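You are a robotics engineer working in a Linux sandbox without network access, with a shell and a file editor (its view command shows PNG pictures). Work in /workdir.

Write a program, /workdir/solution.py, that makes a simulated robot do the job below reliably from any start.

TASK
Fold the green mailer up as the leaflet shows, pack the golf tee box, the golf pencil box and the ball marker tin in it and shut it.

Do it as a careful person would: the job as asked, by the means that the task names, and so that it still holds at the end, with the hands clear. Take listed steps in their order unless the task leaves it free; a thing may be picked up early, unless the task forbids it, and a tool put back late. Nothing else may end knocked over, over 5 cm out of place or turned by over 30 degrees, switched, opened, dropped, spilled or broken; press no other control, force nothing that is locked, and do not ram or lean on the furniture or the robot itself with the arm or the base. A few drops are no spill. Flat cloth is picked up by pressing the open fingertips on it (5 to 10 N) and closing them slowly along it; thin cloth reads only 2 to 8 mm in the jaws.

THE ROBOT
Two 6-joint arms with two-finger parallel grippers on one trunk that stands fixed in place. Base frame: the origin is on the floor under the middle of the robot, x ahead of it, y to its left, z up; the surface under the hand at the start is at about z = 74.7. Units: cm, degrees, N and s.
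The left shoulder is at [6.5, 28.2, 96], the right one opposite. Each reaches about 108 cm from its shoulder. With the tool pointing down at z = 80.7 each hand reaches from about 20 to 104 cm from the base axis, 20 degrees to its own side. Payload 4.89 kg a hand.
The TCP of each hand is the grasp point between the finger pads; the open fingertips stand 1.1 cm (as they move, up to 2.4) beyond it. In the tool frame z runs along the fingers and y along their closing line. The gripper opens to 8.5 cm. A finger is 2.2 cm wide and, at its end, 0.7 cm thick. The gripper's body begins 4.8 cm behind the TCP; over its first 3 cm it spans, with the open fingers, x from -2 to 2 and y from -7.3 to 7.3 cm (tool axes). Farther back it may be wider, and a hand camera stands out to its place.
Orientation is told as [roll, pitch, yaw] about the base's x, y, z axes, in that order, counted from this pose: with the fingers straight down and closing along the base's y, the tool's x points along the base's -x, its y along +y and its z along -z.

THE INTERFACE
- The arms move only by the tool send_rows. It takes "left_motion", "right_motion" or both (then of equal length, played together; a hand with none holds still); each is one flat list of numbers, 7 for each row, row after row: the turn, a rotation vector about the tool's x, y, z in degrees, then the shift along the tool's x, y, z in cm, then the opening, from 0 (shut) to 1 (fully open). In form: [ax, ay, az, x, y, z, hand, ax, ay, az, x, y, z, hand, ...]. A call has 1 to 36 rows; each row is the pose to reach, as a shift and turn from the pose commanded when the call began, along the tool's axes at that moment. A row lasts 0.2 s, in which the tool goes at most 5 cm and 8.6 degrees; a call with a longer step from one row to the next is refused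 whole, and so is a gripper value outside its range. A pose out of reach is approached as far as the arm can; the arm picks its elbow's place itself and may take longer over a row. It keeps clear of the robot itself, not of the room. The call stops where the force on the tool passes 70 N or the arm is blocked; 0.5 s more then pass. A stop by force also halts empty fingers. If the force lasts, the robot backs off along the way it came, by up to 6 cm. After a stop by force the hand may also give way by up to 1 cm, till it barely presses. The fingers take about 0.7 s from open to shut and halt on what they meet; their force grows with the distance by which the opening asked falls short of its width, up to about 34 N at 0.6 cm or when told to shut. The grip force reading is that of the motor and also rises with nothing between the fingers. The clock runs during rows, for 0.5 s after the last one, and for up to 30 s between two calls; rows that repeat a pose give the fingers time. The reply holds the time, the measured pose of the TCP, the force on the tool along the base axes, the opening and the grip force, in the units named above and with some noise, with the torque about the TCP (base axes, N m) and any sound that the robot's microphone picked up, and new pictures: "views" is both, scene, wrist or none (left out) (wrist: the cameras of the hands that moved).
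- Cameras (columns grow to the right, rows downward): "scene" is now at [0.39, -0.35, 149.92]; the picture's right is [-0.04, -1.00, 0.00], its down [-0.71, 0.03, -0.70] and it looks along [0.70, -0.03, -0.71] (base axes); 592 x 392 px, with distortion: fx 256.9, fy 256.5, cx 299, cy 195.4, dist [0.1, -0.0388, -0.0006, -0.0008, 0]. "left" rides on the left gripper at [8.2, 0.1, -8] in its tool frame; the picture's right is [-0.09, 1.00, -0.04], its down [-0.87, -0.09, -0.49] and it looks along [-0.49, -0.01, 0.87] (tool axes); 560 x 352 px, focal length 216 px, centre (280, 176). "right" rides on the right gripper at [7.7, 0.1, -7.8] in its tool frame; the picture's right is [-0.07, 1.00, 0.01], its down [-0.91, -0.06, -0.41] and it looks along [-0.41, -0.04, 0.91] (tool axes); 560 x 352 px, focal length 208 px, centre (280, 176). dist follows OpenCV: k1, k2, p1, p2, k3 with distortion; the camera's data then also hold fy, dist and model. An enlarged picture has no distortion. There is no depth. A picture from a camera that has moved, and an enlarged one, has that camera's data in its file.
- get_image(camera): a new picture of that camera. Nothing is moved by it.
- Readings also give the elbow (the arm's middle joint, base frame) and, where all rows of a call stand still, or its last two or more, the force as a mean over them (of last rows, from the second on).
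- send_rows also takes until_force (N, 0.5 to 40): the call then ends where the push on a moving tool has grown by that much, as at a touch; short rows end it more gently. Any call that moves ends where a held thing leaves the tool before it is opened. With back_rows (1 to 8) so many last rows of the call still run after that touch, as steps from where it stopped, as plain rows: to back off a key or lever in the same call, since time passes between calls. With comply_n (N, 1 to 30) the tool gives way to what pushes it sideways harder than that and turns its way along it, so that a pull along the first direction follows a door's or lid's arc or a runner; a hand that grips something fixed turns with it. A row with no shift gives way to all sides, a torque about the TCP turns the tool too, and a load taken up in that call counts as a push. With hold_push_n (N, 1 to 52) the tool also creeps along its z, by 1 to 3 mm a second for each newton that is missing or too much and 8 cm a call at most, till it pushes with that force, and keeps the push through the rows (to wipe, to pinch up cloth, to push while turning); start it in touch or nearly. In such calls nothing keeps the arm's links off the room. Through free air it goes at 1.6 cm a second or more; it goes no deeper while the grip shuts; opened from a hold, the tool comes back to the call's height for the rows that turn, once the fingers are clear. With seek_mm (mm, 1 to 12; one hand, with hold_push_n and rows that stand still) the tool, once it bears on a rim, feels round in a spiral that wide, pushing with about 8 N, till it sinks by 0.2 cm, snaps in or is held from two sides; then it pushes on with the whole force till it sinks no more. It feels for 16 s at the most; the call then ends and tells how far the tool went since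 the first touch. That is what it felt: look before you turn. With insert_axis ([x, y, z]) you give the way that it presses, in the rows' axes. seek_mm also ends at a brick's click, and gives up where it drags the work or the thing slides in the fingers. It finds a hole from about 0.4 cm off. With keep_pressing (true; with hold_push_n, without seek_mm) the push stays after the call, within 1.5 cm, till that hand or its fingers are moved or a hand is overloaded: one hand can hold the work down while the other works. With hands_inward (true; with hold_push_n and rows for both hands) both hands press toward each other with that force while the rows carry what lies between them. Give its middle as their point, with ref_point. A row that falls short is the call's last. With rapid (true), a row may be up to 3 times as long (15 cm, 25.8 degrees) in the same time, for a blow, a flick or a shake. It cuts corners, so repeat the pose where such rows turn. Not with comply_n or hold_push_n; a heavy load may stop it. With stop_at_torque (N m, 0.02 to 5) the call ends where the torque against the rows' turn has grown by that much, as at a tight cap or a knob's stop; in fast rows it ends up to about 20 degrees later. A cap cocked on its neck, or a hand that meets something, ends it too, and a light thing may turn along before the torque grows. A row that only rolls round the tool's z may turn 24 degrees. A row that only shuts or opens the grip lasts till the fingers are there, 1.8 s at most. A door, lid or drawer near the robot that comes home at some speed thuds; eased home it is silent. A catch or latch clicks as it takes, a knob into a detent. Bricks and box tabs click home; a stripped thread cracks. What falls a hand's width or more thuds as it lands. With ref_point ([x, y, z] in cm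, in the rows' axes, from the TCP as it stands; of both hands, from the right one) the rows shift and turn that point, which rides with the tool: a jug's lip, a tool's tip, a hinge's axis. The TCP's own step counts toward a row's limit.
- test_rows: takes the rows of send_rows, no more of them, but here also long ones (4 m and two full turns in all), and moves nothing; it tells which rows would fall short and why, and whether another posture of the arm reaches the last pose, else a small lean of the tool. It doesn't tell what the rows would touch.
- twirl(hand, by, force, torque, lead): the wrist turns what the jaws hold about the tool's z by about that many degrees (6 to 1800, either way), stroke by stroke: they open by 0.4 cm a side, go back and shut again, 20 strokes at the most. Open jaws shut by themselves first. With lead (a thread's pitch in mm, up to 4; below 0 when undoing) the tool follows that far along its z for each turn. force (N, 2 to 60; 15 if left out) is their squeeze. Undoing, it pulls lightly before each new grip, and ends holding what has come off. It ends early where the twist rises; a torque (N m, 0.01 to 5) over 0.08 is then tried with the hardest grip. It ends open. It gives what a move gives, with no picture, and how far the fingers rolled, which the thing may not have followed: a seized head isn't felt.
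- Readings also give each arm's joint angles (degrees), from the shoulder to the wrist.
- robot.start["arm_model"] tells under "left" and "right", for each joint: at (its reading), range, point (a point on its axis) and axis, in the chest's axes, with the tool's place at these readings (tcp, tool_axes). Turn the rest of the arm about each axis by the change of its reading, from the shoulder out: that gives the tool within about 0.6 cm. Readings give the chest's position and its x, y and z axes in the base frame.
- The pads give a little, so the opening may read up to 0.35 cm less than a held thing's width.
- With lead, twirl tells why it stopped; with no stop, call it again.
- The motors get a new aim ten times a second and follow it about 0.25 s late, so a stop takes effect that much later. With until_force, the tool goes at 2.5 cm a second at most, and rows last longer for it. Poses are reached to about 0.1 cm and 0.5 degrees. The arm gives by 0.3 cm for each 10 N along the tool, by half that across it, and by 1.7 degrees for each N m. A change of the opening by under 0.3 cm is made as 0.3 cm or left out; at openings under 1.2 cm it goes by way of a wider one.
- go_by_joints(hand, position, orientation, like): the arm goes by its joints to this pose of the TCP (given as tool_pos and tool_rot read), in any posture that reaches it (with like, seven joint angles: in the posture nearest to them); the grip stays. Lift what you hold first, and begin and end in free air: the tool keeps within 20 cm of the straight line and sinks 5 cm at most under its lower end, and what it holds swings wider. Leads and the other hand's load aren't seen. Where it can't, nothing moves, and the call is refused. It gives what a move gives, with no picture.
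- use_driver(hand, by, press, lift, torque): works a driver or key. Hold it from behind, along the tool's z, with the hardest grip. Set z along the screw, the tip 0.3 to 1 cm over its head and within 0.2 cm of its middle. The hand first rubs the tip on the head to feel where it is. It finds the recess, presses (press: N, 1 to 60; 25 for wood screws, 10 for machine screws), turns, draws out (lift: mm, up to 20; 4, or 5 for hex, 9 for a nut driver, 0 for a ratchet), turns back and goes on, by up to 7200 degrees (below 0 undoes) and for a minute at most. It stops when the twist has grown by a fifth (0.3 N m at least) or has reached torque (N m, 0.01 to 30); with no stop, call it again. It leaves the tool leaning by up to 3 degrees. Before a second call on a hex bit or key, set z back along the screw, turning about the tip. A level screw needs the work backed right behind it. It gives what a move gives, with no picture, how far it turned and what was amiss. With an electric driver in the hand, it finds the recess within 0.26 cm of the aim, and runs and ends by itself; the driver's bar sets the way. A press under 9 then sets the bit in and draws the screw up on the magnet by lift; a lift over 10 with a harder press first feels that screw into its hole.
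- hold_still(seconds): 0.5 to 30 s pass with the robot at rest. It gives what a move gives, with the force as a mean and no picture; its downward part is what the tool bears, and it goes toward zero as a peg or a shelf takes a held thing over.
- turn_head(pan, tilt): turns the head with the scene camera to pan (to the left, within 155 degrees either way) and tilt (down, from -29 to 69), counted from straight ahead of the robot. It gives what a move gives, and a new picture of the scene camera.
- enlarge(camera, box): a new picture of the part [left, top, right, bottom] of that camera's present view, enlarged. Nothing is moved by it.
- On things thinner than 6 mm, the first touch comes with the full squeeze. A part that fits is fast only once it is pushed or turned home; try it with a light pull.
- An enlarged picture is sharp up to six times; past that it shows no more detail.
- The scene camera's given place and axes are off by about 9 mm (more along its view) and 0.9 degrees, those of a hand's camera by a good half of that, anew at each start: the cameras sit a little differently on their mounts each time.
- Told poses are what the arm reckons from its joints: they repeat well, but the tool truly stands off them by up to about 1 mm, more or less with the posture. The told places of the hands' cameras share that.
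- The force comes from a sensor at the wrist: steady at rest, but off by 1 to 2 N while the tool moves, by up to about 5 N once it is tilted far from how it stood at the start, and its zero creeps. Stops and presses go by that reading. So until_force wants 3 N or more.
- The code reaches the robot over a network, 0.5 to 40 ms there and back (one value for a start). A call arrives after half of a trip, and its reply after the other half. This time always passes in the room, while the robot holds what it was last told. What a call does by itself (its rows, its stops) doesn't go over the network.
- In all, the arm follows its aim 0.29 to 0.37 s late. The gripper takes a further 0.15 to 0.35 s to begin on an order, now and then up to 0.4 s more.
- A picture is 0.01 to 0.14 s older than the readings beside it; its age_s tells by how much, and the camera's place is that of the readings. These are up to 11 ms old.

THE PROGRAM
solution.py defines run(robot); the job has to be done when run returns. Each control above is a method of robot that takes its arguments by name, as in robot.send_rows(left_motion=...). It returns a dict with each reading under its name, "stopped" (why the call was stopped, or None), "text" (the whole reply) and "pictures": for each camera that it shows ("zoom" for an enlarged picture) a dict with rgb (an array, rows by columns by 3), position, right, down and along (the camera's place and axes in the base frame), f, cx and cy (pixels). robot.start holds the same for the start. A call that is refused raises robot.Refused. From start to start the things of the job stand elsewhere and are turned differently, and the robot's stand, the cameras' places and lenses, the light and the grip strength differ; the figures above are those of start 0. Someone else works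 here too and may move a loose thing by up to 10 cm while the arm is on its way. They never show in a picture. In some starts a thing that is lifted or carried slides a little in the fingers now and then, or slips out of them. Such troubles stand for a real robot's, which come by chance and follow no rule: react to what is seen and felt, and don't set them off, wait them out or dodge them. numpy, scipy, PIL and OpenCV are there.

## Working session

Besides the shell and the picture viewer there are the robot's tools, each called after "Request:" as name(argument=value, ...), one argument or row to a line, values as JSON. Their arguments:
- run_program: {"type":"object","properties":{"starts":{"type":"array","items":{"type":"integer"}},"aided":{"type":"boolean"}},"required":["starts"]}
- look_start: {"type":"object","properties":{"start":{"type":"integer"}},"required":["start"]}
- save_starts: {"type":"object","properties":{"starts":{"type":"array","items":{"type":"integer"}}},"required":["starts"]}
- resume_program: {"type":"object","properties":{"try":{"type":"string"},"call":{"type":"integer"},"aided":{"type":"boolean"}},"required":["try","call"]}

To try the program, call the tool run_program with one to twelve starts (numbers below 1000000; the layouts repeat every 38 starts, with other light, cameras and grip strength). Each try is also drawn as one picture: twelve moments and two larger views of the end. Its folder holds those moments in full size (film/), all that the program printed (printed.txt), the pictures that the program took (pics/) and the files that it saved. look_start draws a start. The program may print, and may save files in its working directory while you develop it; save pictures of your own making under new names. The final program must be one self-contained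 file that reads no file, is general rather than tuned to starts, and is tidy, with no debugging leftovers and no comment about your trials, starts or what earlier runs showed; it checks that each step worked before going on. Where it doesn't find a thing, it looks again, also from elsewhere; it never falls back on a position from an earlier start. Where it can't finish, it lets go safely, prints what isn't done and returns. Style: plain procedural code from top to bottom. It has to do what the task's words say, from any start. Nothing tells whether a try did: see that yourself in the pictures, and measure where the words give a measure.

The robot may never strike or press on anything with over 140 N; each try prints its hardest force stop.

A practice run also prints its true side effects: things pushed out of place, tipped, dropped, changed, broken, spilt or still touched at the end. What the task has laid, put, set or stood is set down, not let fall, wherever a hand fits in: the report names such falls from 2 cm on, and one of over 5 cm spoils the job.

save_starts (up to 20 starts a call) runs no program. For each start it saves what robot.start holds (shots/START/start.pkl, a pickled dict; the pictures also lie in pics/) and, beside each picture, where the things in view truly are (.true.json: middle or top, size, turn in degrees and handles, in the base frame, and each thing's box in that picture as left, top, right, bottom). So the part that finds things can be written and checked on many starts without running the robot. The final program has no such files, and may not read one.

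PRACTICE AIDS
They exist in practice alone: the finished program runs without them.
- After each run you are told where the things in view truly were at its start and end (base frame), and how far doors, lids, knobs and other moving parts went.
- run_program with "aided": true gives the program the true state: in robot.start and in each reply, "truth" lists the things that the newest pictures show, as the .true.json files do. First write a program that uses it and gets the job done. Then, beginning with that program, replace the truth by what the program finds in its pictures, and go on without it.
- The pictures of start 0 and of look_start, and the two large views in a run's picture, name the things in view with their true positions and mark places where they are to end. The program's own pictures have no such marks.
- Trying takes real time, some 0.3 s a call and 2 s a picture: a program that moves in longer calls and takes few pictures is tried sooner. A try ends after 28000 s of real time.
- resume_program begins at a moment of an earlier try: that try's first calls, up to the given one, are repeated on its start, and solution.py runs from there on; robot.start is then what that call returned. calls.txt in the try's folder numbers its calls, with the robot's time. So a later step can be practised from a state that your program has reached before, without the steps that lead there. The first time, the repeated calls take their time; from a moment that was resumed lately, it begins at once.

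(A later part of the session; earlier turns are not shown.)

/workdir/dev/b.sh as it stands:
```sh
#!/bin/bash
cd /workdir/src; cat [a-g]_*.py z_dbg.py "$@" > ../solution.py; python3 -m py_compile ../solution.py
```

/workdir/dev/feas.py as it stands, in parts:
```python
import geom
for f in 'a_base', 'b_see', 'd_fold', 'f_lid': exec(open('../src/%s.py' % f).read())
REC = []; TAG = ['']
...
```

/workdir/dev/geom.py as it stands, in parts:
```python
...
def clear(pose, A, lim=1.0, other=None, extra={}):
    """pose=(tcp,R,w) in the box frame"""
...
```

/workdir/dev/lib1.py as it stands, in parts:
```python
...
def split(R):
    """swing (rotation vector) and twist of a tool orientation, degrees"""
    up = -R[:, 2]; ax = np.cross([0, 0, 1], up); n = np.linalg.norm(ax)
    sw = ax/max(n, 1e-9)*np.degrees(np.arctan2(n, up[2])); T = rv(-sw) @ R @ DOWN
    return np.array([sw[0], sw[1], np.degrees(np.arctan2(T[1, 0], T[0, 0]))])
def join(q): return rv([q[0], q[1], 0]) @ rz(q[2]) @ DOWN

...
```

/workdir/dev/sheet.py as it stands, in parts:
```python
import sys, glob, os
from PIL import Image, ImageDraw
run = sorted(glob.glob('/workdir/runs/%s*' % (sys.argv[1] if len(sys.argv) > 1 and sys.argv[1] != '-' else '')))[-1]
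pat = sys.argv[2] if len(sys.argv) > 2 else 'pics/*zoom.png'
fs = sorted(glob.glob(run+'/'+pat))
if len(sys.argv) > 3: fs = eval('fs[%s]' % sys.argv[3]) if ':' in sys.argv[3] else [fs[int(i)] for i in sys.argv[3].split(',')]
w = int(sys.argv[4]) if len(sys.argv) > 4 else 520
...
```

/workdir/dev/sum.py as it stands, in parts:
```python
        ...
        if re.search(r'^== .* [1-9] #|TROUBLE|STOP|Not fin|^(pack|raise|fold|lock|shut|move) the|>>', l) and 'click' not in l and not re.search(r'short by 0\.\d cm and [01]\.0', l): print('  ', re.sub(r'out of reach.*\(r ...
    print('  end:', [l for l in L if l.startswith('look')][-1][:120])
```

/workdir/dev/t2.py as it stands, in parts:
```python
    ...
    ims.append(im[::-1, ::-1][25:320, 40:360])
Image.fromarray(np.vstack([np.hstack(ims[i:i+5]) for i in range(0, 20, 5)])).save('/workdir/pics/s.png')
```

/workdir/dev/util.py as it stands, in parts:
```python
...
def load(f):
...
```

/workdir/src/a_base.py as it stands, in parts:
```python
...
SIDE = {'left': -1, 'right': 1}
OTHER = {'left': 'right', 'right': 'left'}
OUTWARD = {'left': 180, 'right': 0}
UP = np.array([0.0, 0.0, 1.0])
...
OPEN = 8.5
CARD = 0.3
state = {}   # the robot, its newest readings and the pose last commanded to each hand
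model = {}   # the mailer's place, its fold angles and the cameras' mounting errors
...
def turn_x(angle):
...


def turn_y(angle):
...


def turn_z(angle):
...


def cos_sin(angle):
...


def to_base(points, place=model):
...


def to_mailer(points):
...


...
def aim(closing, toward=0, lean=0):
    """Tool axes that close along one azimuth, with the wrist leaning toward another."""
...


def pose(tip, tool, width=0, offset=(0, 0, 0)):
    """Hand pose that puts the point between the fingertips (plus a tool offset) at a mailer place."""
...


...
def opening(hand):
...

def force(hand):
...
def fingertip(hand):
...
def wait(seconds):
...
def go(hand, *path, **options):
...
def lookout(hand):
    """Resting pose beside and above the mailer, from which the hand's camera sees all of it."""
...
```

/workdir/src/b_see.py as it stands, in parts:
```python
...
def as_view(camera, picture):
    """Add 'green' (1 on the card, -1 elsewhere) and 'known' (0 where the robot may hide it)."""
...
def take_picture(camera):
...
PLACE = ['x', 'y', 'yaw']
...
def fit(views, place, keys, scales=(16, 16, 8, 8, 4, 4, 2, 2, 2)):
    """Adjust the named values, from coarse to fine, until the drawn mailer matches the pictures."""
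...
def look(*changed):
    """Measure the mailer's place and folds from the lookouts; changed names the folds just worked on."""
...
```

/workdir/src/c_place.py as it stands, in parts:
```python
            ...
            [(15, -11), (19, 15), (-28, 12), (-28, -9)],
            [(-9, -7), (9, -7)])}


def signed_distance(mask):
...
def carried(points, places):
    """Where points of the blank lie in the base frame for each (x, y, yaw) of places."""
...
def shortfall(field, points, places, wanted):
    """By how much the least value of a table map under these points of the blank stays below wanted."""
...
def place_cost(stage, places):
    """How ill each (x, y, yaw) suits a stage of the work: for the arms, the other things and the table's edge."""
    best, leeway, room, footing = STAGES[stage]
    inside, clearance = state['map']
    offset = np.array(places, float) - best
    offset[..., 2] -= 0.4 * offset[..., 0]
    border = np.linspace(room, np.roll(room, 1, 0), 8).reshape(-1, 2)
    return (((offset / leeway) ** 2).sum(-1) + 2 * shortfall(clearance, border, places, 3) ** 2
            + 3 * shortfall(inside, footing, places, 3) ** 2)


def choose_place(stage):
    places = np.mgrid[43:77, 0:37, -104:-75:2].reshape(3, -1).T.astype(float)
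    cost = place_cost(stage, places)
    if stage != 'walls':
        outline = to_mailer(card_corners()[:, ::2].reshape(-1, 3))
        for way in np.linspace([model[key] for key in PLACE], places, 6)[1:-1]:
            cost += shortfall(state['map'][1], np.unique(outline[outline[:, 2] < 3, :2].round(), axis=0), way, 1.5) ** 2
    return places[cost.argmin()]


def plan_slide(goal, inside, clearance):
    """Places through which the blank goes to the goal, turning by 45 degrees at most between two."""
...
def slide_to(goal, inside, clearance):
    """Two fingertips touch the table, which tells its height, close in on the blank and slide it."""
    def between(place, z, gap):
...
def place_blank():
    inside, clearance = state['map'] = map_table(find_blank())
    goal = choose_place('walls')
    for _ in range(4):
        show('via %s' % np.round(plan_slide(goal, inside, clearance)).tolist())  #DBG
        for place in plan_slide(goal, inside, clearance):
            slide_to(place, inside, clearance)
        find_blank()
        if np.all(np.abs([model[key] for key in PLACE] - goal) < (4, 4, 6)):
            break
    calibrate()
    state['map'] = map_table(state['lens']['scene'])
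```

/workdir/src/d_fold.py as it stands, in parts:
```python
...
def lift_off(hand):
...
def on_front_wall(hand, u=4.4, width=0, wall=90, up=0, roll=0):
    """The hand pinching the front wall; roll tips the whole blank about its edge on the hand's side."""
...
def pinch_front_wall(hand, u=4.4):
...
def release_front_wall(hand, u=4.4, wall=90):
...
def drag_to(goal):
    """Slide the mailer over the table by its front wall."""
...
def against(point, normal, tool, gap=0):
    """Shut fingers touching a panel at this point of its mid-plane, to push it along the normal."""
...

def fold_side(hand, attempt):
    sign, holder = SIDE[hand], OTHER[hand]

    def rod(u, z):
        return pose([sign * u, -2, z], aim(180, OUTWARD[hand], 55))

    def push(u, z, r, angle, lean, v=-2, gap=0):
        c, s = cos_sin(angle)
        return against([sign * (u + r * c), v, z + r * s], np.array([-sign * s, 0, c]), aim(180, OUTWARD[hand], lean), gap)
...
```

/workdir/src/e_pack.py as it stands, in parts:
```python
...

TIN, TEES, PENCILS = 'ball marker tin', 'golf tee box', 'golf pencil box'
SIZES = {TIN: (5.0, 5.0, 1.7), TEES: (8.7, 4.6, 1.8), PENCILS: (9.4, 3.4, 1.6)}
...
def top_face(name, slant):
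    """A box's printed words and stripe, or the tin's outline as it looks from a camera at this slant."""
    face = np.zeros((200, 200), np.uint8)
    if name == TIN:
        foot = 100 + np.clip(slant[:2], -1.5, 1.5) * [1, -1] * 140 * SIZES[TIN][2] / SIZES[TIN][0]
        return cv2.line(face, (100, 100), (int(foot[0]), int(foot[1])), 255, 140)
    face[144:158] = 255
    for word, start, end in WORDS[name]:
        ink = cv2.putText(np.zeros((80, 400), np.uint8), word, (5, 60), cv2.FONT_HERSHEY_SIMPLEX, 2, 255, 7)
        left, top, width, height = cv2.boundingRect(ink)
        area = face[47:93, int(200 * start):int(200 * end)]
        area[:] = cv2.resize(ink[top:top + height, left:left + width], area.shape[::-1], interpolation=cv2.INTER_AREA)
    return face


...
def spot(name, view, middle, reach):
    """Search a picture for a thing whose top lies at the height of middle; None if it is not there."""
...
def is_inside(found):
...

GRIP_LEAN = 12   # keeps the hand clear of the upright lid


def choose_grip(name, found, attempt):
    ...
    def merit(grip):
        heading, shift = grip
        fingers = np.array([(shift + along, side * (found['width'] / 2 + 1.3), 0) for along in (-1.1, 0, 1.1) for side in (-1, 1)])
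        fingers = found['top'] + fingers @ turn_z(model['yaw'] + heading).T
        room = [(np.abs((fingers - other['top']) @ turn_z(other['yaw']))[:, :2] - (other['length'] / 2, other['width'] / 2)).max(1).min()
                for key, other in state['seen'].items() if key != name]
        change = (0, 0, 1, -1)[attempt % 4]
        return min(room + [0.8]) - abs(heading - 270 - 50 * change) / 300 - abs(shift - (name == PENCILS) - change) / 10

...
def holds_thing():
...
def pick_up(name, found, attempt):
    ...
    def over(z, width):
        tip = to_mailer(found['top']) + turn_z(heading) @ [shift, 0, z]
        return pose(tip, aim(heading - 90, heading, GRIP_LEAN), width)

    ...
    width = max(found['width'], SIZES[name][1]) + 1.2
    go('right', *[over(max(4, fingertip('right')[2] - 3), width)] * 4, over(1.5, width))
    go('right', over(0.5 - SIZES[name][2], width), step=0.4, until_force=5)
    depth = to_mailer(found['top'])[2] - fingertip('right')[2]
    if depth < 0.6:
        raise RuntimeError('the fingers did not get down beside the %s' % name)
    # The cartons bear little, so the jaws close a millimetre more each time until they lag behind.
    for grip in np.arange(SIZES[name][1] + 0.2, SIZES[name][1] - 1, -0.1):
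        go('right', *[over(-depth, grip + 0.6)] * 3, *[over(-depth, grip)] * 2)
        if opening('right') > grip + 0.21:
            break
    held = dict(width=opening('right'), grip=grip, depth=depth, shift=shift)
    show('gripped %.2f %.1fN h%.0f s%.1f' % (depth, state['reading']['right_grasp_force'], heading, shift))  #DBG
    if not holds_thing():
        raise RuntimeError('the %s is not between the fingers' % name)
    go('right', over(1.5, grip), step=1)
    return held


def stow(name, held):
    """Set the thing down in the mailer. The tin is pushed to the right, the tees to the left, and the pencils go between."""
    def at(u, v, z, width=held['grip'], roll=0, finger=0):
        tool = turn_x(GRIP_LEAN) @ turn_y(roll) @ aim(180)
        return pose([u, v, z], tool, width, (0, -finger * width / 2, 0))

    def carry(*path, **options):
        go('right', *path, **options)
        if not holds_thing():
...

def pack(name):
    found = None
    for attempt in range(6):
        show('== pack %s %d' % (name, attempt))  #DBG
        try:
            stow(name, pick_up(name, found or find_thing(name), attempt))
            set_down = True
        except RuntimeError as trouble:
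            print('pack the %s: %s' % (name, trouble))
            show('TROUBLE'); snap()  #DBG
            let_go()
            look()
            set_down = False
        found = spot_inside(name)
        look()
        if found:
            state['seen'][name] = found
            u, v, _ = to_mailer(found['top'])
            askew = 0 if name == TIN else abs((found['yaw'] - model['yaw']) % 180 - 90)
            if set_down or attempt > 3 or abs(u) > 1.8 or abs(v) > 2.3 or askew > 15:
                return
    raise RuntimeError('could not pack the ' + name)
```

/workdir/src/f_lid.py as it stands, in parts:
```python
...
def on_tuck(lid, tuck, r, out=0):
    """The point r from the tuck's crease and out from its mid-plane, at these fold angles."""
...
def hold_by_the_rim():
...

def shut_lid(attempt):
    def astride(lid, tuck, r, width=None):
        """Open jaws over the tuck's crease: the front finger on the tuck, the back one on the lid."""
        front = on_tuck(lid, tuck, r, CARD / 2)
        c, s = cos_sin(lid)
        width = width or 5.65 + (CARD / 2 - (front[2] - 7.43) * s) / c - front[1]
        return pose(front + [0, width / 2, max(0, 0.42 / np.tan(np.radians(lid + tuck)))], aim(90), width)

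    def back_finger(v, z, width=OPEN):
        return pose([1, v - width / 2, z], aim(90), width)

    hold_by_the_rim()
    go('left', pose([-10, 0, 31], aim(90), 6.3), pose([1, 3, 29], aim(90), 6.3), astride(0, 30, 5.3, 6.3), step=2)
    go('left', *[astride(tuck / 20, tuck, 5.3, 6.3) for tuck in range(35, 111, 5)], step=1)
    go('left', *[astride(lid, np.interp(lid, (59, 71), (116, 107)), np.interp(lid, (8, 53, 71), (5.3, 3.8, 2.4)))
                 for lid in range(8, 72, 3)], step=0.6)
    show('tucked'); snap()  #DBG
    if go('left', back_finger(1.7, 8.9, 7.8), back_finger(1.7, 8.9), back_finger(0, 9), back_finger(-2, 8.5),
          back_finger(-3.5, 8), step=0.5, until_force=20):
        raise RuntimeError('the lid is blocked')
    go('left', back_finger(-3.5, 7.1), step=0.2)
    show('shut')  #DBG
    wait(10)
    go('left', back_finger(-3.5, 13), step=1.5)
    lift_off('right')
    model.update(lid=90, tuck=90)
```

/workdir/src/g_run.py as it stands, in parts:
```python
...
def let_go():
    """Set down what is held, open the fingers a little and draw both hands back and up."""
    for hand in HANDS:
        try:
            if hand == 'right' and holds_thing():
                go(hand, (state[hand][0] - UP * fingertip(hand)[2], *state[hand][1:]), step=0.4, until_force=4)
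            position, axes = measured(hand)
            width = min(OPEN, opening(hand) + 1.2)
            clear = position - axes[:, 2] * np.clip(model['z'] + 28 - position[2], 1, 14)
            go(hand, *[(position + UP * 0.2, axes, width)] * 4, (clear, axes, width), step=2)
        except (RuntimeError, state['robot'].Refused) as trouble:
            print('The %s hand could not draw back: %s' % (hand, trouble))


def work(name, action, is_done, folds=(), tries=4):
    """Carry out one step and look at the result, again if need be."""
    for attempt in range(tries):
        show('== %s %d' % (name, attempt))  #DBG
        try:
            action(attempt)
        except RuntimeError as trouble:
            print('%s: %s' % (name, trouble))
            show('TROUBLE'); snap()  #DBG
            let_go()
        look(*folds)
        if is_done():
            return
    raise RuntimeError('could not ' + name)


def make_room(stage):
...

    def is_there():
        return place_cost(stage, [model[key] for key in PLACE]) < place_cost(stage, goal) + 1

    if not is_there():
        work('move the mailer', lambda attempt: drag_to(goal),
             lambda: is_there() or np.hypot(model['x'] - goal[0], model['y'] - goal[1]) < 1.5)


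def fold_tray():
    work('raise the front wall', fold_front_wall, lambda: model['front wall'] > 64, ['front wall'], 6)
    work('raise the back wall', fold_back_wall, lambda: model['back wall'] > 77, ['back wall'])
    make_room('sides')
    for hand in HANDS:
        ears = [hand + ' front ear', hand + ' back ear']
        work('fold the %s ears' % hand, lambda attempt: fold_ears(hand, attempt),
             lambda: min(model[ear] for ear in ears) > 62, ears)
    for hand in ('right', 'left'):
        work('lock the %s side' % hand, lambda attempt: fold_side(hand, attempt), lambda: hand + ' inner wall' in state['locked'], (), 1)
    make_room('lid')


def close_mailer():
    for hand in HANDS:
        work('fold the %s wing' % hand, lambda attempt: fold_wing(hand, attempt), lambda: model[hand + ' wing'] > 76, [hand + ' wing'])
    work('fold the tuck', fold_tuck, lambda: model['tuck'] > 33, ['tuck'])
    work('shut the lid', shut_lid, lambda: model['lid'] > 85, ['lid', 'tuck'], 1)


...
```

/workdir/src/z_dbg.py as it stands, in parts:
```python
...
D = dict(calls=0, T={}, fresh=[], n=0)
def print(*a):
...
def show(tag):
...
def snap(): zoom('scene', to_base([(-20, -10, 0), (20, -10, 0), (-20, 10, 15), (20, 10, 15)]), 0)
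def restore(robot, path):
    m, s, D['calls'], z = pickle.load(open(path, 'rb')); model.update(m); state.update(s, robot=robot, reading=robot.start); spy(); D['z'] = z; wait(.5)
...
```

```bash
cd /workdir && ls runs/034_start4/pics | tail -8; python3 dev/sheet.py 034_start4 'pics/*zoom.png' -5:-3 700
```

```text
390_zoom.json
390_zoom.png
398_zoom.json
398_zoom.png
399_zoom.json
399_zoom.png
400_zoom.json
400_zoom.png
/workdir/runs/034_start4 2
```

View /workdir/pics/s.png

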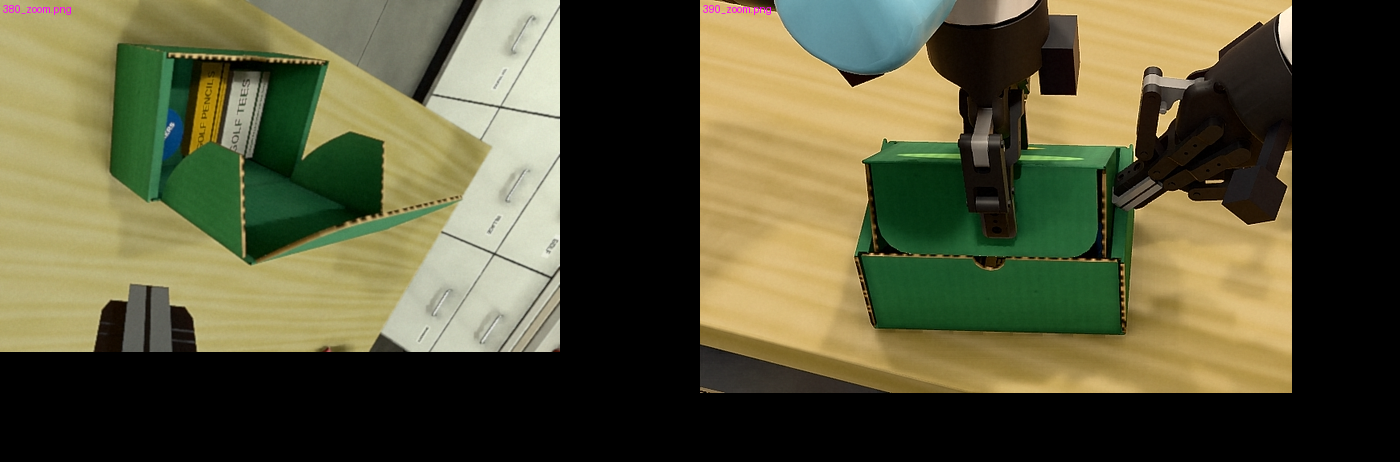

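```bash
cd /workdir && grep -h "^top clicks" runs/03[0-4]*/log.txt | cut -c1-12 | sort | uniq -c; grep -h -B1 "^top clicks" runs/03[2-4]*/log.txt | grep -v "^--" | sed 's/ M.*t[0-9] / /' | cut -c1-110; grep -h -B1 "^gripped" runs/034*/log.txt | grep LW | cut -c1-150
```

```text
     18 top clicks 2
>>#135 heard: click, click
top clicks 2 #137 L0.28 F1,3,7 R0.00 F1,-4,24 RWT=84 LBE=82 RIW=97
slide 1.0 clicks 2 #160 L0.97 F2,-8,43 R0.28 F-6,5,3 LWT=84 RWT=83 LIW=97 RIW=96
top clicks 2 #164 L0.00 F-0,-5,28 R0.28 F-2,3,4 RWT=83 RIW=96
slide 1.0 clicks 2 #129 L0.28 F3,1,7 R0.96 F9,-5,41 LBE=83 RIW=99 RWT=82
top clicks 2 #133 L0.28 F2,1,8 R0.00 F3,-3,26 LBE=83
slide 1.0 clicks 2 #156 L0.96 F4,-11,55 R0.28 F-4,3,2 M0.0,0.0,-0 t0
top clicks 2 #160 L0.00 F4,-5,30 R0.28 F-1,-0,3 M0.1,-0.0,-0 t0
>>#147 heard: click, click
top clicks 2 #149 L0.28 F1,2,4 R0.00 F-1,-2,18 LBE=83
slide 0.0 clicks 2 #173 L0.96 F-3,-14,57 R0.28 F-3,5,2 M0.1,0.2,0 t0
top clicks 2 #177 L0.00 F-1,-5,24 R0.28 F1,2,5 M0.1,0.1,0 t0
slide 0.6 #139 L0.28 F4,3,5 R0.96 F9,-8,49 BW=83 LBE=83 RIW=100 RWT=80
top clicks 2 #143 L0.28 F3,1,6 R0.00 F1,-4,25 LBE=83
slide 1.2 #166 L0.96 F1,-11,45 R0.28 F-5,3,5 LIW=97 LWT=83
top clicks 2 #170 L0.00 F-0,-6,26 R0.28 F-0,-1,4 M0.1,-0.1,0 t0
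slide 1.2 #141 L0.30 F2,3,6 R0.96 F5,-6,36 RWT=80 RIW=100 BW=83 LBE=83
top clicks 2 #145 L0.30 F1,3,7 R0.00 F0,-4,23 LBE=83
slide 1.2 #168 L0.96 F2,-6,38 R0.30 F-4,5,4 LWT=82 LIW=98
top clicks 2 #172 L0.00 F1,-6,27 R0.30 F-1,3,5 M0.1,0.1,0 t0
slide 1.2 #161 L0.32 F-0,3,4 R0.95 F6,-11,34 RWT=80 RIW=100 BW=84 LBE=83
top clicks 2 #165 L0.29 F0,3,6 R0.00 F1,-4,21 LBE=83
slide 1.2 #188 L0.95 F1,-6,38 R0.29 F-4,4,4 LWT=83 LIW=98
top clicks 2 #192 L0.00 F0,-4,25 R0.29 F0,1,5 M0.2,0.1,0 t0
>>#149 heard: click, click
top clicks 2 #149 L0.27 F1,2,6 R0.00 F1,-3,22 RIW=99 LBE=83 RWT=80
slide 1.2 #172 L0.95 F2,-8,38 R0.27 F-1,3,3 LWT=82 LIW=98 RIW=99 RWT=81
top clicks 2 #176 L0.00 F2,-6,25 R0.27 F-1,1,3 RIW=99 RWT=81
slide 1.2 #141 L0.32 F-2,1,4 R0.96 F2,-3,24 RWT=80 RIW=100 LBE=84
top clicks 2 #145 L0.32 F-2,1,4 R0.00 F-1,-3,19 LBE=84
slide 2.0 #167 L0.96 F3,-7,25 R0.29 F-5,4,3 LWT=81 LIW=100
top clicks 2 #171 L0.00 F1,-5,25 R0.29 F-2,2,3 M0.2,0.0,0 t0
slide 1.2 #151 L0.28 F1,4,3 R0.96 F4,-9,32 RIW=100 RWT=80 BW=84 LBE=84
top clicks 2 #155 L0.28 F1,2,4 R0.00 F-1,-3,19 RIW=99 RWT=80 LBE=84
slide 1.2 #178 L0.96 F-2,-13,40 R0.28 F-3,4,4 RIW=99 RWT=80 LWT=80 LIW=100
top clicks 2 #182 L0.00 F0,-6,24 R0.28 F1,2,4 RIW=99 RWT=80
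right #198 0.97 at [ 44.13 -14.6 ] 90 LW 4.5,4.5 err [ 0.08 -0.22 -0.12] 0 true [5.0, 5.0] age 0
right #231 0.92 at [ 28.05 -16.92] 109 LW 9.4,4.6 err [ 0.03 -0.28 0.08] 0 true [9.2, 4.9] age 0
right #261 0.93 at [ 35.92 -16.08] 110 LW 9.0,3.2 err [ 0.01 -0. -0.12] 1 true [9.1, 3.3] age 0
right #200 0.95 at [33.96 -4.79] 88 LW 5.0,5.0 err [ 0.25 -0.24 0.08] 0 true [5.3, 5.3] age 0
right #229 0.92 at [28.86 11.36] 2 LW 9.2,4.6 err [0.01 0.3 0.08] 0 true [9.1, 4.9] age 0
right #263 0.91 at [33.63 3.22] 163 LW 10.2,3.6 err [0.17 0.13 0.08] -0 true [10.0, 3.6] age 0
right #220 0.97 at [ 33.23 -20.73] 92 LW 4.8,4.8 err [ 0.24 -0.41 0.06] 0 true [5.3, 5.3] age 0
right #249 0.90 at [26.37 -7.5 ] 28 LW 8.9,4.6 err [-0.13 0.19 0.06] 1 true [8.9, 4.8] age 0
right #282 0.90 at [ 30.24 -13.95] 0 LW 9.8,3.4 err [-0.07 0.17 -0.04] 0 true [10.0, 3.6] age 0
right #204 0.97 at [46.25 7.51] 88 LW 4.8,4.8 err [ 0. -0.15 -0.06] 0 true [5.3, 5.3] age 0
right #233 0.85 at [29.25 15.49] 130 LW 8.3,4.3 err [-0.02 0.19 -0.16] -0 true [8.3, 4.4] age 0
right #268 0.91 at [38.03 11.88] 38 LW 10.2,3.6 err [ 0. -0. -0.06] -0 true [10.0, 3.6] age 0
right #199 0.97 at [26.54 8.79] 88 LW 4.7,4.7 err [ 0.09 -0.28 0.01] 0 true [5.1, 5.1] age 0
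right #230 0.92 at [41.31 10.7 ] 88 LW 9.0,4.6 err [0.42 0.15 0.01] 0 true [8.9, 4.8] age 0
right #263 0.95 at [33.65 11.03] 60 LW 9.0,3.2 err [ 0.41 0. -0.09] 0 true [9.0, 3.3] age 0
right #213 0.97 at [40.42 0.46] 88 LW 4.6,4.6 err [ 0.05 -0.35 -0.09] 0 true [5.0, 5.0] age 0
right #245 0.89 at [25.55 0.36] 72 LW 8.2,4.3 err [ 0.06 -0.2 0.01] 1 true [8.0, 4.3] age 0
right #281 0.92 at [32.4 -2.27] 95 LW 8.8,3.2 err [ 0.17 -0.18 0.11] -0 true [8.8, 3.2] age 0
right #318 0.91 at [32.27 -2.26] 95 LW 8.8,3.2 err [ 0.1 -0.16 0.11] 0 true [8.8, 3.2] age 0
```

```bash
cd /workdir/dev && cat > t9.py <<'E'
import pickle, glob, sys
src = ''.join(open('../src/%s.py' % f).read() for f in ('a_base', 'b_see', 'e_pack'))
files = []
for f in sorted(glob.glob('../runs/03[24]*/it*.pkl')):
    vs, m, (name, t, fo), T, tints = pickle.load(open(f, 'rb'))
    if name == 'ball marker tin' and t and vs[0]['camera'] == 'right' and fo['score'] > .8: files.append(f)
for k in (1, .7, .5, .3):
    exec(src.replace('140 * SIZES[TIN][2]', '%f * 140 * SIZES[TIN][2]' % k)); told = lambda *a: None
    R = []
    for f in files:
        vs, m, (name, t, fo), T, tints = pickle.load(open(f, 'rb')); model.update(m)
        g = spot(name, vs[0], fo['top'], 3); e = to_mailer([*t['centre'][:2], 0])-to_mailer(g['top'])
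        R.append([vs[0]['position'][2]-g['top'][2], g['score'], e[0], e[1], t['size'][0]-g['width'], abs(to_mailer(g['top'])[0])])
    R = np.array(R); np.set_printoptions(precision=2, suppress=True)
    for nm, s in (('near', (R[:, 0] < 14) & (R[:, 5] > 9)), ('far', (R[:, 0] > 14) & (R[:, 5] > 9)), ('in', R[:, 5] < 9)): print(k, nm, s.sum(), R[s].mean(0)[:5], R[s].std(0)[2:5], R[s, 1].min())
E
python3 t9.py; python3 sheet.py 034_start3 'it*.jpg' 3,4,5 520
```

```text
1 near 10 [10.92  0.97  0.06 -0.23  0.41] [0.13 0.1  0.1 ] 0.9462115168571472
1 far 8 [20.93  0.97  0.11 -0.11  0.22] [0.12 0.13 0.06] 0.9439235329627991
1 in 9 [19.21  0.98 -0.   -0.27  0.28] [0.11 0.07 0.08] 0.9725834727287292
0.7 near 10 [10.92  0.98  0.1  -0.1   0.24] [0.11 0.06 0.12] 0.9601479768753052
0.7 far 8 [20.93  0.98  0.13 -0.02  0.11] [0.1  0.13 0.06] 0.9457303881645203
0.7 in 9 [19.21  0.99  0.05 -0.14  0.1 ] [0.1  0.06 0.05] 0.9774893522262573
0.5 near 10 [10.92  0.97  0.13  0.02  0.06] [0.12 0.09 0.1 ] 0.9571682214736938
0.5 far 8 [20.93  0.98  0.12  0.07  0.02] [0.1  0.13 0.06] 0.9443318843841553
0.5 in 9 [19.21  0.99  0.08 -0.05 -0.02] [0.11 0.06 0.04] 0.9782418012619019
0.3 near 10 [10.92  0.96  0.16  0.15 -0.12] [0.13 0.12 0.12] 0.9398453235626221
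0.3 far 8 [20.93  0.97  0.13  0.14 -0.08] [0.12 0.12 0.06] 0.9373927712440491
0.3 in 9 [19.21  0.98  0.12  0.04 -0.15] [0.1  0.07 0.05] 0.9737624526023865
/workdir/runs/034_start3 3
```

View /workdir/pics/s.png

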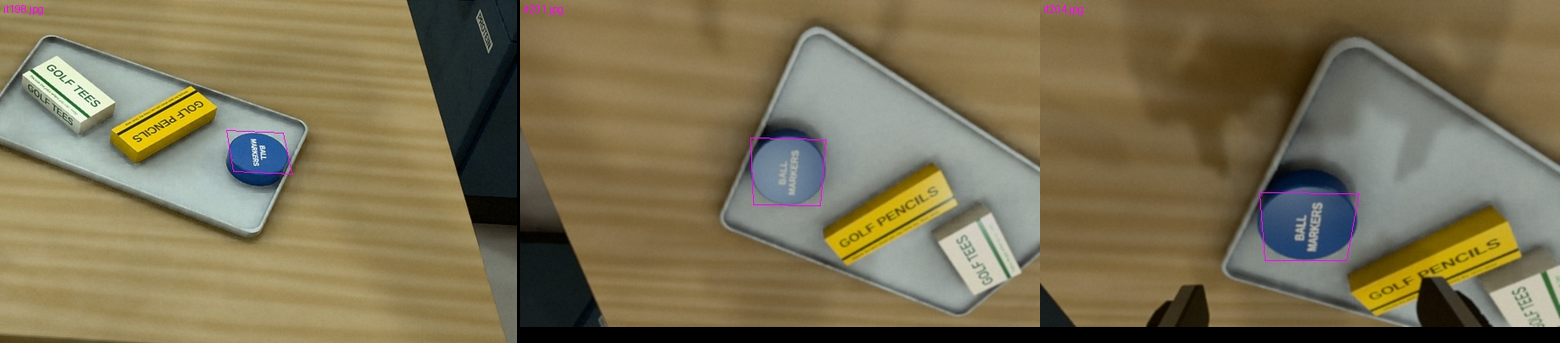

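```bash
cd /workdir/dev && cat > t7.py <<'E'
import pickle, glob, sys
for f in 'a_base', 'b_see': exec(open('../src/%s.py' % f).read())
np.set_printoptions(precision=2, suppress=True, linewidth=200)
R = {}
for d in sorted(glob.glob('../runs/034*')):
    fs = [f for f in sorted(glob.glob(d+'/look*.pkl')) if 225 < int(f[-7:-4]) < 275][:1]
    for f in fs:
        vs, m, a, T, tints = pickle.load(open(f, 'rb')); state.update(tints); model.clear(); model.update(m)
        vs = [as_view(v['camera'], v) for v in vs]
        print(f[8:], {k: round(T[k]['now'], 1) for k in ('front wall', 'back wall', 'lid', 'left outer wall', 'right outer wall') if k in T})
        for nm, ch, keys in (('as is', {}, ['lid']), ('88.5', {'back wall': 88.5, 'front wall': 88.5}, ['lid']), ('wings', {}, ['lid', 'tuck', 'left wing', 'right wing']), ('free', {}, ['lid', 'back wall', 'front wall']), ('z', {}, ['lid', 'z'])):
            model.update(m); model.update(fit(vs, {**m, **ch}, PLACE+keys, (4, 2, 2, 2)))
            R.setdefault(nm, []).append([*to_mailer(T['green mailer']['centre'])[:2], T['green mailer']['yaw']-model['yaw'], model['back wall'], model['front wall'], model['z']-m['z']])
for k, r in R.items(): print(k, np.mean(r, 0), np.std(r, 0))
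E
python3 t7.py
```

```text
034_start1/look254.pkl {'lid': 0.2, 'left outer wall': 89.6, 'right outer wall': 89.6}
034_start15/look256.pkl {'lid': 0.6, 'left outer wall': 89.6, 'right outer wall': 89.6}
034_start17/look242.pkl {'lid': 0.5, 'left outer wall': 89.6, 'right outer wall': 89.6}
034_start3/look226.pkl {'lid': 0.4, 'left outer wall': 89.6, 'right outer wall': 89.7}
034_start4/look255.pkl {'lid': 0.5, 'left outer wall': 89.6, 'right outer wall': 89.6}
034_start7/look238.pkl {'lid': 0.3, 'left outer wall': 89.6, 'right outer wall': 89.7}
as is [ 0.08 -0.16  0.05 90.   90.    0.  ] [0.09 0.03 0.12 0.   0.   0.  ]
88.5 [ 0.09 -0.22  0.08 88.5  88.5   0.  ] [0.09 0.02 0.11 0.   0.   0.  ]
wings [ 0.07 -0.14  0.01 90.   90.    0.  ] [0.09 0.03 0.1  0.   0.   0.  ]
free [ 0.08 -0.22  0.07 89.3  88.82  0.  ] [0.09 0.04 0.11 0.17 0.24 0.  ]
z [ 0.07 -0.13  0.05 90.   90.    0.11] [0.09 0.03 0.11 0.   0.   0.03]
```

```bash
cd /workdir/src && cp -r ../src ../src_034 && python3 - <<'E'
def sub(f, a, b, n=1):
    s = open(f).read(); assert s.count(a) >= 1, (f, a); open(f, 'w').write(s.replace(a, b) if n == 0 else s.replace(a, b, n))
def block(f, a, b, new):
    s = open(f).read(); i = s.index(a); j = s.index(b, i) if b else len(s); open(f, 'w').write(s[:i]+new+s[j:])
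P = 'e_pack.py'
sub(P, "[1, -1] * 140 * SIZES[TIN][2]", "[1, -1] * 70 * SIZES[TIN][2]")
sub(P, "GRIP_LEAN = 12   # keeps the hand clear of the upright lid\n", """# For each thing: the hand's lean that clears the upright lid, how far ahead of its middle it is gripped,
# the side of the mailer that it goes to, and its v there, which leaves room for the tuck and the wings.
LEAN = {TIN: 17, TEES: 8, PENCILS: 8}
GRIP_SHIFT = {TIN: 0, TEES: 1, PENCILS: 1.5}
SLOT = {TIN: (1, 2.7), TEES: (-1, 0.4), PENCILS: (0, 0.7)}
""")
sub(P, "abs(shift - (name == PENCILS) - change)", "abs(shift - GRIP_SHIFT[name] - change)")
sub(P, "aim(heading - 90, heading, GRIP_LEAN)", "aim(heading - 90, heading, LEAN[name])")
sub(P, """        go('right', *[over(-depth, grip + 0.6)] * 3, *[over(-depth, grip)] * 2)
        if opening('right') > grip + 0.21:
            break
""", """        go('right', *[over(-depth, grip + 0.6)] * 3, *[over(-depth, grip)] * 3)
        if opening('right') > grip + 0.12 and state['reading']['right_grasp_force'] > 9:
            break
""")
sub(P, "show('gripped %.2f %.1fN h%.0f s%.1f' % (depth, state['reading']['right_grasp_force'], heading, shift))", "show('gripped %.2f %.1fN c%.2f h%.0f s%.1f' % (depth, state['reading']['right_grasp_force'], grip, heading, shift))")
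block(P, "def stow(", "def pack(", '''def gap_for_pencils(width):
    """The u between the packed tees and tin that leaves room for a finger beside the tees."""
    left, right = (to_mailer(state['seen'][name]['top'])[0] - SLOT[name][0] * state['seen'][name]['width'] / 2
                   for name in (TEES, TIN))
    return np.clip(right - width / 2 - np.clip((right - left - width - 1.3) / 2, 0.2, 0.5), -2, 2)


def stow(name, held):
    """Set the thing down in the mailer. The tin is pushed to the right, the tees to the left, and the pencils go between."""
    def at(u, v, z, width=held['grip'], roll=0, finger=0):
        tool = turn_x(LEAN[name]) @ turn_y(roll) @ aim(180)
        return pose([u, v, z], tool, width, (0, -finger * width / 2, 0))

    def carry(*path, **options):
        go('right', *path, **options)
        if not holds_thing():
            raise RuntimeError('the %s slipped out of the fingers' % name)

    side, middle = SLOT[name]
    entry = max(middle - 0.9, -0.1)
    u, v = side * 1.5 or gap_for_pencils(held['width']), entry - held['shift']
    floor = CARD + SIZES[name][2] - held['depth']
    start = fingertip('right')
    if not is_inside(state['seen'][name]):
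        if start[0] > 24:
            carry(at(22, np.clip(start[1], -8, 0), start[2]), at(17, v - 1, 9.5), step=2)
        else:
            carry((state['right'][0] + UP * (9.5 - start[2]), *state['right'][1:]), step=2)
        carry(at(u, v, 9.5), step=2)
        found = name != TIN and spot(name, take_picture('right'), to_base([u, entry, 9.7 + held['depth']]), 2)
        slid = to_mailer(found['top'])[1] - entry if found else 0
        if abs(slid) > 0.5:
            v = np.clip(v - slid, -2.6, 1.4)
    for change in (0.4, -0.8, 0):
        carry(*[at(u, v, min(9, fingertip('right')[2] + 0.8))] * 2, step=1)
        carry(at(u, v, floor - 0.4), step=0.4, until_force=4)
        z = fingertip('right')[2]
        show('down %.2f/%.2f u %.2f v %.2f' % (z, floor, u, v))  #DBG
        if z < floor + 1.1:
            break
        u, v = (u, v + change) if z > floor + 4 else (u + change * (side or -1), v)
    if z > floor + 4:
        raise RuntimeError('the %s does not go into the mailer' % name)
    carry(at(u, v, z + 0.15), at(u, v + middle - entry, z + 0.15), step=0.3)
    v, width = v + middle - entry, held['width'] + 0.4
    go('right', *[at(u, v, z + 0.1, width)] * 4)
    if side and z < floor + 1.1:
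        # The inner finger pushes; the hand rolls so that the outer one rises over the thing.
        limit = 7.55 if name == TIN else np.clip(sum(thing['width'] for thing in state['seen'].values()) - 5.9, 6.9, 7.3)
        edges = np.linspace(u - side * width / 2, side * (limit - held['width']), 8)
        widths = [width, width, *np.linspace(width, 3.4, 6)]
        go('right', *[at(edge, middle, CARD + 0.65, w, -side * np.degrees(np.arcsin(rise / w)), -side)
                      for edge, w, rise in zip(edges, widths, [0.5, 1.1] + [1.65] * 6)], step=0.4, spin=4)
        show('pushed')  #DBG
        u, v, width = 0, middle, 3.4
        go('right', at(side * 0.7, v, 3.2, width, -side * 18), step=1)
    go('right', at(u, v, max(4.5, z), width), at(u, v, 12, width), step=1.5)


''')
sub(P, "held = dict(width=opening('right'),", "held = dict(width=opening('right') + 0.1,")

C = 'c_place.py'
sub(C, """    return (((offset / leeway) ** 2).sum(-1) + 2 * shortfall(clearance, border, places, 3) ** 2
            + 3 * shortfall(inside, footing, places, 3) ** 2)
""", """    right_wrist = carried([(3.6, -31 if stage == 'walls' else -18)], places)[..., 0, :]
    cramp = np.maximum(0, 16 - np.linalg.norm(right_wrist - LEFT_SHOULDER, axis=-1))
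    return (((offset / leeway) ** 2).sum(-1) + 2 * shortfall(clearance, border, places, 3) ** 2
            + 3 * shortfall(inside, footing, places, 3) ** 2 + 2 * cramp ** 2)
""")
sub(C, "            [(-9, -7), (9, -7)])}\n", "            [(-9, -7), (9, -7)])}\nLEFT_SHOULDER = (6.5, 28.2)\n")
sub(C, "np.mgrid[43:77, 0:37, -104:-75:2]", "np.mgrid[42:77, 0:37, -104:-69:2]")
sub(C, """        for place in plan_slide(goal, inside, clearance):
            slide_to(place, inside, clearance)
""", """        try:
            for place in plan_slide(goal, inside, clearance):
                slide_to(place, inside, clearance)
        except RuntimeError as trouble:
            print('slide the blank: %s' % trouble)
            let_go()
""")
E
cd ../dev && sed -i 's/^Image.fromarray/if 0: Image.fromarray/' t2.py && python3 t2.py | grep -E "^(1|5|9|10|13|14|18|19) "
```

```text
1 [38, 14, -73] [46, 17, -92] 61>5 [60, 17, -88] 6>0 [60, 12, -90] 1>0 0.5
5 [40, 24, -102] [53, 27, -86] 451>10 [65, 17, -84] 7>1 [66, 13, -88] 2>1 0.6
9 [37, 20, -105] [42, 23, -78] 339>25 [53, 21, -92] 22>2 [53, 13, -92] 5>1 0.5
10 [41, 27, -98] [49, 34, -104] 324>23 [61, 36, -88] 67>12 [60, 29, -90] 23>12 0.4
13 [53, 28, -138] [48, 19, -90] 171>4 [60, 17, -88] 12>0 [60, 12, -90] 1>0 0.6
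14 [51, 21, -159] [51, 19, -94] 171>2 [60, 17, -88] 3>0 [60, 12, -90] 1>0 0.6
18 [49, 23, -129] [55, 20, -94] 50>1 [61, 19, -88] 2>0 [60, 12, -90] 2>0 0.7
19 [48, 21, -80] [48, 22, -88] 15>9 [60, 22, -88] 6>1 [59, 13, -90] 4>0 0.6
```

```bash
cd /workdir/src && cat > ../dev/ed.py <<'E'
def sub(f, a, b, n=1):
    f = '/workdir/src/'+f; s = open(f).read(); assert s.count(a) >= 1, (f, a); open(f, 'w').write(s.replace(a, b) if n == 0 else s.replace(a, b, n))
def block(f, a, b, new):
    f = '/workdir/src/'+f; s = open(f).read(); i = s.index(a); j = s.index(b, i) if b else len(s); open(f, 'w').write(s[:i]+new+s[j:])
A, B, C, Df, P, L, G, Z = 'a_base.py b_see.py c_place.py d_fold.py e_pack.py f_lid.py g_run.py z_dbg.py'.split()
E
python3 - <<'E'
exec(open('../dev/ed.py').read())
sub(C, "LEFT_SHOULDER = (6.5, 28.2)\n", "")
sub(C, """    right_wrist = carried([(3.6, -31 if stage == 'walls' else -18)], places)[..., 0, :]
    cramp = np.maximum(0, 16 - np.linalg.norm(right_wrist - LEFT_SHOULDER, axis=-1))
""", """    right_wrist = carried([(3.6, -31 if stage == 'walls' else -18)], places)[..., 0, :]
    near_left_shoulder = np.maximum(0, right_wrist @ [-1, 1] - 2)
""")
sub(C, "+ 2 * cramp ** 2)", "+ 2 * near_left_shoulder ** 2)")

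block(L, "def shut_lid(", None, '''def shut_lid(attempt):
    def astride(lid, tuck, r, width=None, limit=-np.inf):
        """Open jaws over the tuck's crease: the front finger on the tuck, the back one on the lid."""
        front = np.maximum(on_tuck(lid, tuck, r, CARD / 2), [0, limit, 0])
        c, s = cos_sin(lid)
        width = width or 5.65 + (CARD / 2 - (front[2] - 7.43) * s) / c - front[1]
        return pose(front + [0, width / 2, max(0, 0.42 / np.tan(np.radians(lid + tuck)))], aim(90), width)

    def lower(lid, inward):
        return astride(lid, np.interp(lid, (8, 30, 59, 71), (116, 119, 119, 107)), np.interp(lid, (8, 53, 71), (5.3, 3.8, 2.4)),
                       limit=inward - 4.05)

    def back_finger(v, z, width=OPEN):
        return pose([1, v - width / 2, z], aim(90), width)

    hold_by_the_rim()
    go('left', pose([-10, 0, 31], aim(90), 6.3), pose([1, 3, 29], aim(90), 6.3), astride(0, 30, 5.3, 6.3), step=2)
    zero = force('left')
    go('left', *[astride(tuck / 20, tuck, 5.3, 6.3) for tuck in range(35, 111, 5)], step=1)
    go('left', *[lower(lid, 0) for lid in range(8, 48, 3)], step=0.6)
    for inward in (0, 0.5, 0.9):
        go('left', *[lower(lid, inward) for lid in range(50, 63, 3)], step=0.6); show('mid')  #DBG
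        go('left', *[lower(lid, inward) for lid in range(65, 72, 3)], step=0.6)
        show('tucked'); snap()  #DBG
        if (force('left') - zero)[2] < 12:
            break
        go('left', *[lower(lid, inward) for lid in range(68, 46, -3)], step=0.6)
    else:
        raise RuntimeError('the tuck and the wings do not go in')
    if go('left', back_finger(1.7, 8.9, 7.4), back_finger(1.7, 8.9), back_finger(0, 9), back_finger(-2, 8.5),
          back_finger(-3.5, 8), step=0.5, until_force=20):
        raise RuntimeError('the lid is blocked')
    go('left', back_finger(-3.5, 7.1), step=0.2)
    show('shut %.2f' % fingertip('left')[2])  #DBG
    wait(10)
    state['lid down'] = fingertip('left')[2] < 7.8
    go('left', back_finger(-3.5, 13), step=1.5)
    lift_off('right')
    model.update(lid=90, tuck=90)
''')
sub(G, "lambda: model['lid'] > 85, ['lid', 'tuck'], 1)", "lambda: state.get('lid down') and model['lid'] > 85, ['lid', 'tuck'], 1)")
block(G, "    def is_there():", "def fold_tray", '''    def is_there():
        return (place_cost(stage, [model[key] for key in PLACE]) < place_cost(stage, goal) + 1
                or np.all(np.abs([model[key] for key in PLACE] - goal) < (1.5, 1.5, 6)))

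    if not is_there():
        try:
            work('move the mailer', lambda attempt: drag_to(goal), is_there, tries=3)
        except RuntimeError as trouble:
            print('Going on where the mailer stands: %s' % trouble)


''')
sub(Z, "def restore(", """def things(tag):
    m = D['T'].get('green mailer')
    if m: print(tag, *['%s u %.2f..%.2f v %.2f..%.2f y%.0f z%.2f t%s |' % (n[5:8], c[0]-t['size'][1]/2, c[0]+t['size'][1]/2, c[1]-t['size'][0]/2, c[1]+t['size'][0]/2, (t['yaw']-m['yaw']) % 180-90 if n != TIN else 0, t['foot_top_z'][0]-D['z'], t['tilt'])
        for n in SIZES for t in [D['T'][n]] for c in [(np.array(t['centre'])-m['centre']) @ turn_z(m['yaw'])]])
def restore(""")
sub(G, "        close_mailer()\n", "        things('packed')  #DBG\n        close_mailer()\n")
E
cd .. && dev/b.sh && sed -i "s/    print('  end:'/    print('  ', *[l[:170] for l in L if l.startswith('packed')])\n    print('  end:'/" dev/sum.py; grep -h "^gripped" runs/034*/log.txt | cut -c1-70 | head -20
```

```text
gripped 1.27 20.9N h270 s0.0 #207 L0.00 F0,-1,-1 R4.88 F0,-0,-1 M0.0,-
gripped 1.26 12.5N h289 s0.0 #236 L0.00 F1,-0,-1 R4.84 F-0,-1,-0 M-0.0
gripped 1.07 13.5N h290 s1.0 #270 L0.00 F1,-0,-0 R3.24 F-0,-1,-1 M0.0,
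gripped 1.23 17.7N h270 s0.0 #205 L0.00 F-0,-0,-0 R5.29 F0,-0,1 M0.2,-
gripped 1.35 4.0N h362 s0.0 #234 L0.00 F-0,-0,-1 R4.85 F0,0,1 M0.1,-0.
gripped 1.00 7.3N h343 s1.0 #269 L0.00 F0,-1,-1 R3.59 F0,1,1 M0.1,-0.2
gripped 1.27 17.1N h270 s0.0 #225 L0.00 F-0,-0,-1 R5.27 F1,-2,1 M0.2,-
gripped 1.49 6.4N h388 s0.0 #255 L0.00 F-0,1,-1 R4.72 F0,-1,1 M0.2,-0.
gripped 0.97 5.1N h360 s1.0 #288 L0.00 F-0,0,-0 R3.56 F1,-1,1 M0.2,-0.
gripped 1.00 17.5N h270 s0.0 #209 L0.00 F1,1,2 R5.24 F1,0,3 M-0.0,-0.1
gripped 1.23 5.0N h310 s0.0 #243 L0.00 F1,1,1 R4.45 F0,-0,1 M-0.0,-0.1
gripped 1.09 10.7N h398 s1.0 #274 L0.00 F1,1,1 R3.57 F0,0,-0 M0.0,-0.1
gripped 1.24 15.8N h225 s0.0 #206 L0.00 F-1,0,-0 R5.08 F-1,1,0 M0.1,-0
gripped 1.25 10.9N h268 s0.0 #237 L0.00 F-1,-0,-0 R4.68 F-1,0,-0 M0.1,
gripped 0.90 7.0N h240 s1.0 #272 L0.00 F-1,-0,-1 R3.24 F-0,0,0 M0.2,-0
gripped 1.24 17.0N h270 s0.0 #221 L0.00 F-0,1,-2 R5.00 F0,0,-1 M0.0,-0
gripped 1.28 7.2N h252 s0.0 #256 L0.00 F0,1,-2 R4.24 F-0,0,-1 M-0.0,-0
gripped 1.15 0.1N h275 s1.0 #290 L0.00 F0,1,-2 R4.00 F-1,0,-1 M0.0,-0.
gripped 1.06 11.8N h275 s1.0 #329 L0.00 F0,-0,-2 R3.04 F-0,-0,-1 M0.0,
```

```bash
cd /workdir/src && python3 - <<'E'
exec(open('../dev/ed.py').read())
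block(Df, "def fold_side(", None, '''def side_folds(hand):
    return [hand + ' outer wall', hand + ' wall top', hand + ' inner wall']


def roll_side_over(hand):
    """Raise the outer wall and roll the inner wall over the ears, while the other hand holds the front wall."""
    sign, holder = SIDE[hand], OTHER[hand]

    def rod(u, z):
        return pose([sign * u, -2, z], aim(180, OUTWARD[hand], 55))

    def push(u, z, r, angle, lean, v=-2, gap=0):
        c, s = cos_sin(angle)
        return against([sign * (u + r * c), v, z + r * s], np.array([-sign * s, 0, c]), aim(180, OUTWARD[hand], lean), gap)

    outer, top, inner = (model[name] for name in side_folds(hand))
    if top + inner > 50:
        go(holder, on_front_wall(holder, up=-0.3))
        go(hand, *[push(8.83 + 7.9 * c - 0.43 * s, 7.9 * s + 0.43 * c, 4.8, angle + 90, 70 - angle / 1.5, -0.5)
                   for angle in range(10, 91, 8) for c, s in [cos_sin(angle)]], step=1.5)
        return
    if outer < 20:
        go(hand, rod(26.5, 10), rod(26.5, 4))
        go(holder, on_front_wall(holder, roll=11), step=1.5)
        show('roll')  #DBG
    go(hand, rod(26.5, 4), rod(21, 4), step=2)
    go(holder, on_front_wall(holder, up=-0.3), step=1)
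    go(hand, *[push(8.83, CARD / 2, 12.6, angle, np.interp(angle, (40, 90), (55, 40)), gap=np.interp(angle, (0, 40), (1.5, 0)))
               for angle in range(30, 91, 6)], step=1.5)
    show('up')  #DBG
    go(hand, *[push(8.83 - 0.43 * t, 8.1 - 0.2 * t, 4.8, 90 + 90 * t, 40 - 30 * t, 1.5 * t - 2)
               for t in np.linspace(1 / 9, 1, 9)], step=1)


def fold_side(hand, attempt):
    sign, holder = SIDE[hand], OTHER[hand]

    def jaws(inner, outer, z, lean=0):
        return pose([sign * (inner + outer) / 2, lean * 0.15 - 0.5, z], aim(180, 270, lean), outer - inner)

    pinch_front_wall(holder)
    go(holder, on_front_wall(holder), step=0.5)
    roll_side_over(hand)
    model.update(zip(side_folds(hand), (45, 35, 55)))
    show('over')  #DBG
    # Squeeze both walls together and draw the tabs down into their slots.
    go(hand, *[jaws(3.6, outer, 8.2) for outer in [*np.linspace(4.5, 12, 10), 12, 12]])
    go(hand, *[jaws(4, 12, 6.6)] * 2, *[jaws(4.1, outer, 6) for outer in np.linspace(11.5, 9.1, 6)],
       jaws(5.3, 9.1, 4.3, 8), jaws(6.6, 9.1, 3.2, 20), step=0.4)
    show('w2.5')  #DBG
    if D.get('fail') and not attempt: raise RuntimeError('test')  #DBG
    state['clicks'] = 0
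    go(hand, jaws(7.05, 9.05, 3.4, 20), jaws(7.45, 9.05, 3.7, 20), jaws(7.75, 9.05, 4, 20), *[jaws(8.49, 8.49, 4.2, 20)] * 3)
    show('w0')  #DBG
    slack = 0
    for z in (2, 1.2, 0.6, 0, -0.5, -1):
        go(hand, jaws(8.49 - slack, 8.49 + slack, z, 20), step=0.25)
        show('slide %.1f' % z)  #DBG
        heavy = np.linalg.norm(force(hand)) > 54
        if state['clicks'] >= 2 or heavy and slack:
            break
        if heavy:
            slack = 0.22
    snap()  #DBG
    go(hand, *[jaws(7.5, 9.5, 2.8, 20)] * 3, jaws(7.5, 9.5, 10, 20))
    if state['clicks']:
        state['locked'].update({'front wall': 90, 'back wall': 90, hand + ' front ear': 90, hand + ' back ear': 90})
        state['locked'].update(zip(side_folds(hand), (89.6, 84, 95)))
        model.update(state['locked'])
        go(hand, *[pose([sign * 8.3, 0, 8.8], aim(180, 270, 12))] * 4)
        go(hand, pose([sign * 8.3, 0, 6.6], aim(180, 270, 12)), step=0.2)
        show('top clicks %d' % state['clicks'])  #DBG
    go(hand, pose([sign * 8.3, 0, 13], aim(180, 270, 12)), step=1)
    go(hand, lookout(hand))
    release_front_wall(holder)
''')
sub(G, """lambda attempt: fold_side(hand, attempt), lambda: hand + ' inner wall' in state['locked'], (), 1)""",
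"""lambda attempt: fold_side(hand, attempt),
             lambda: hand + ' inner wall' in state['locked'], side_folds(hand))""")
sub(G, "        look(*folds)\n", "        look(*[fold for fold in folds if fold not in state['locked']])\n")
E
cd .. && dev/b.sh
```

```text
(no output)
```

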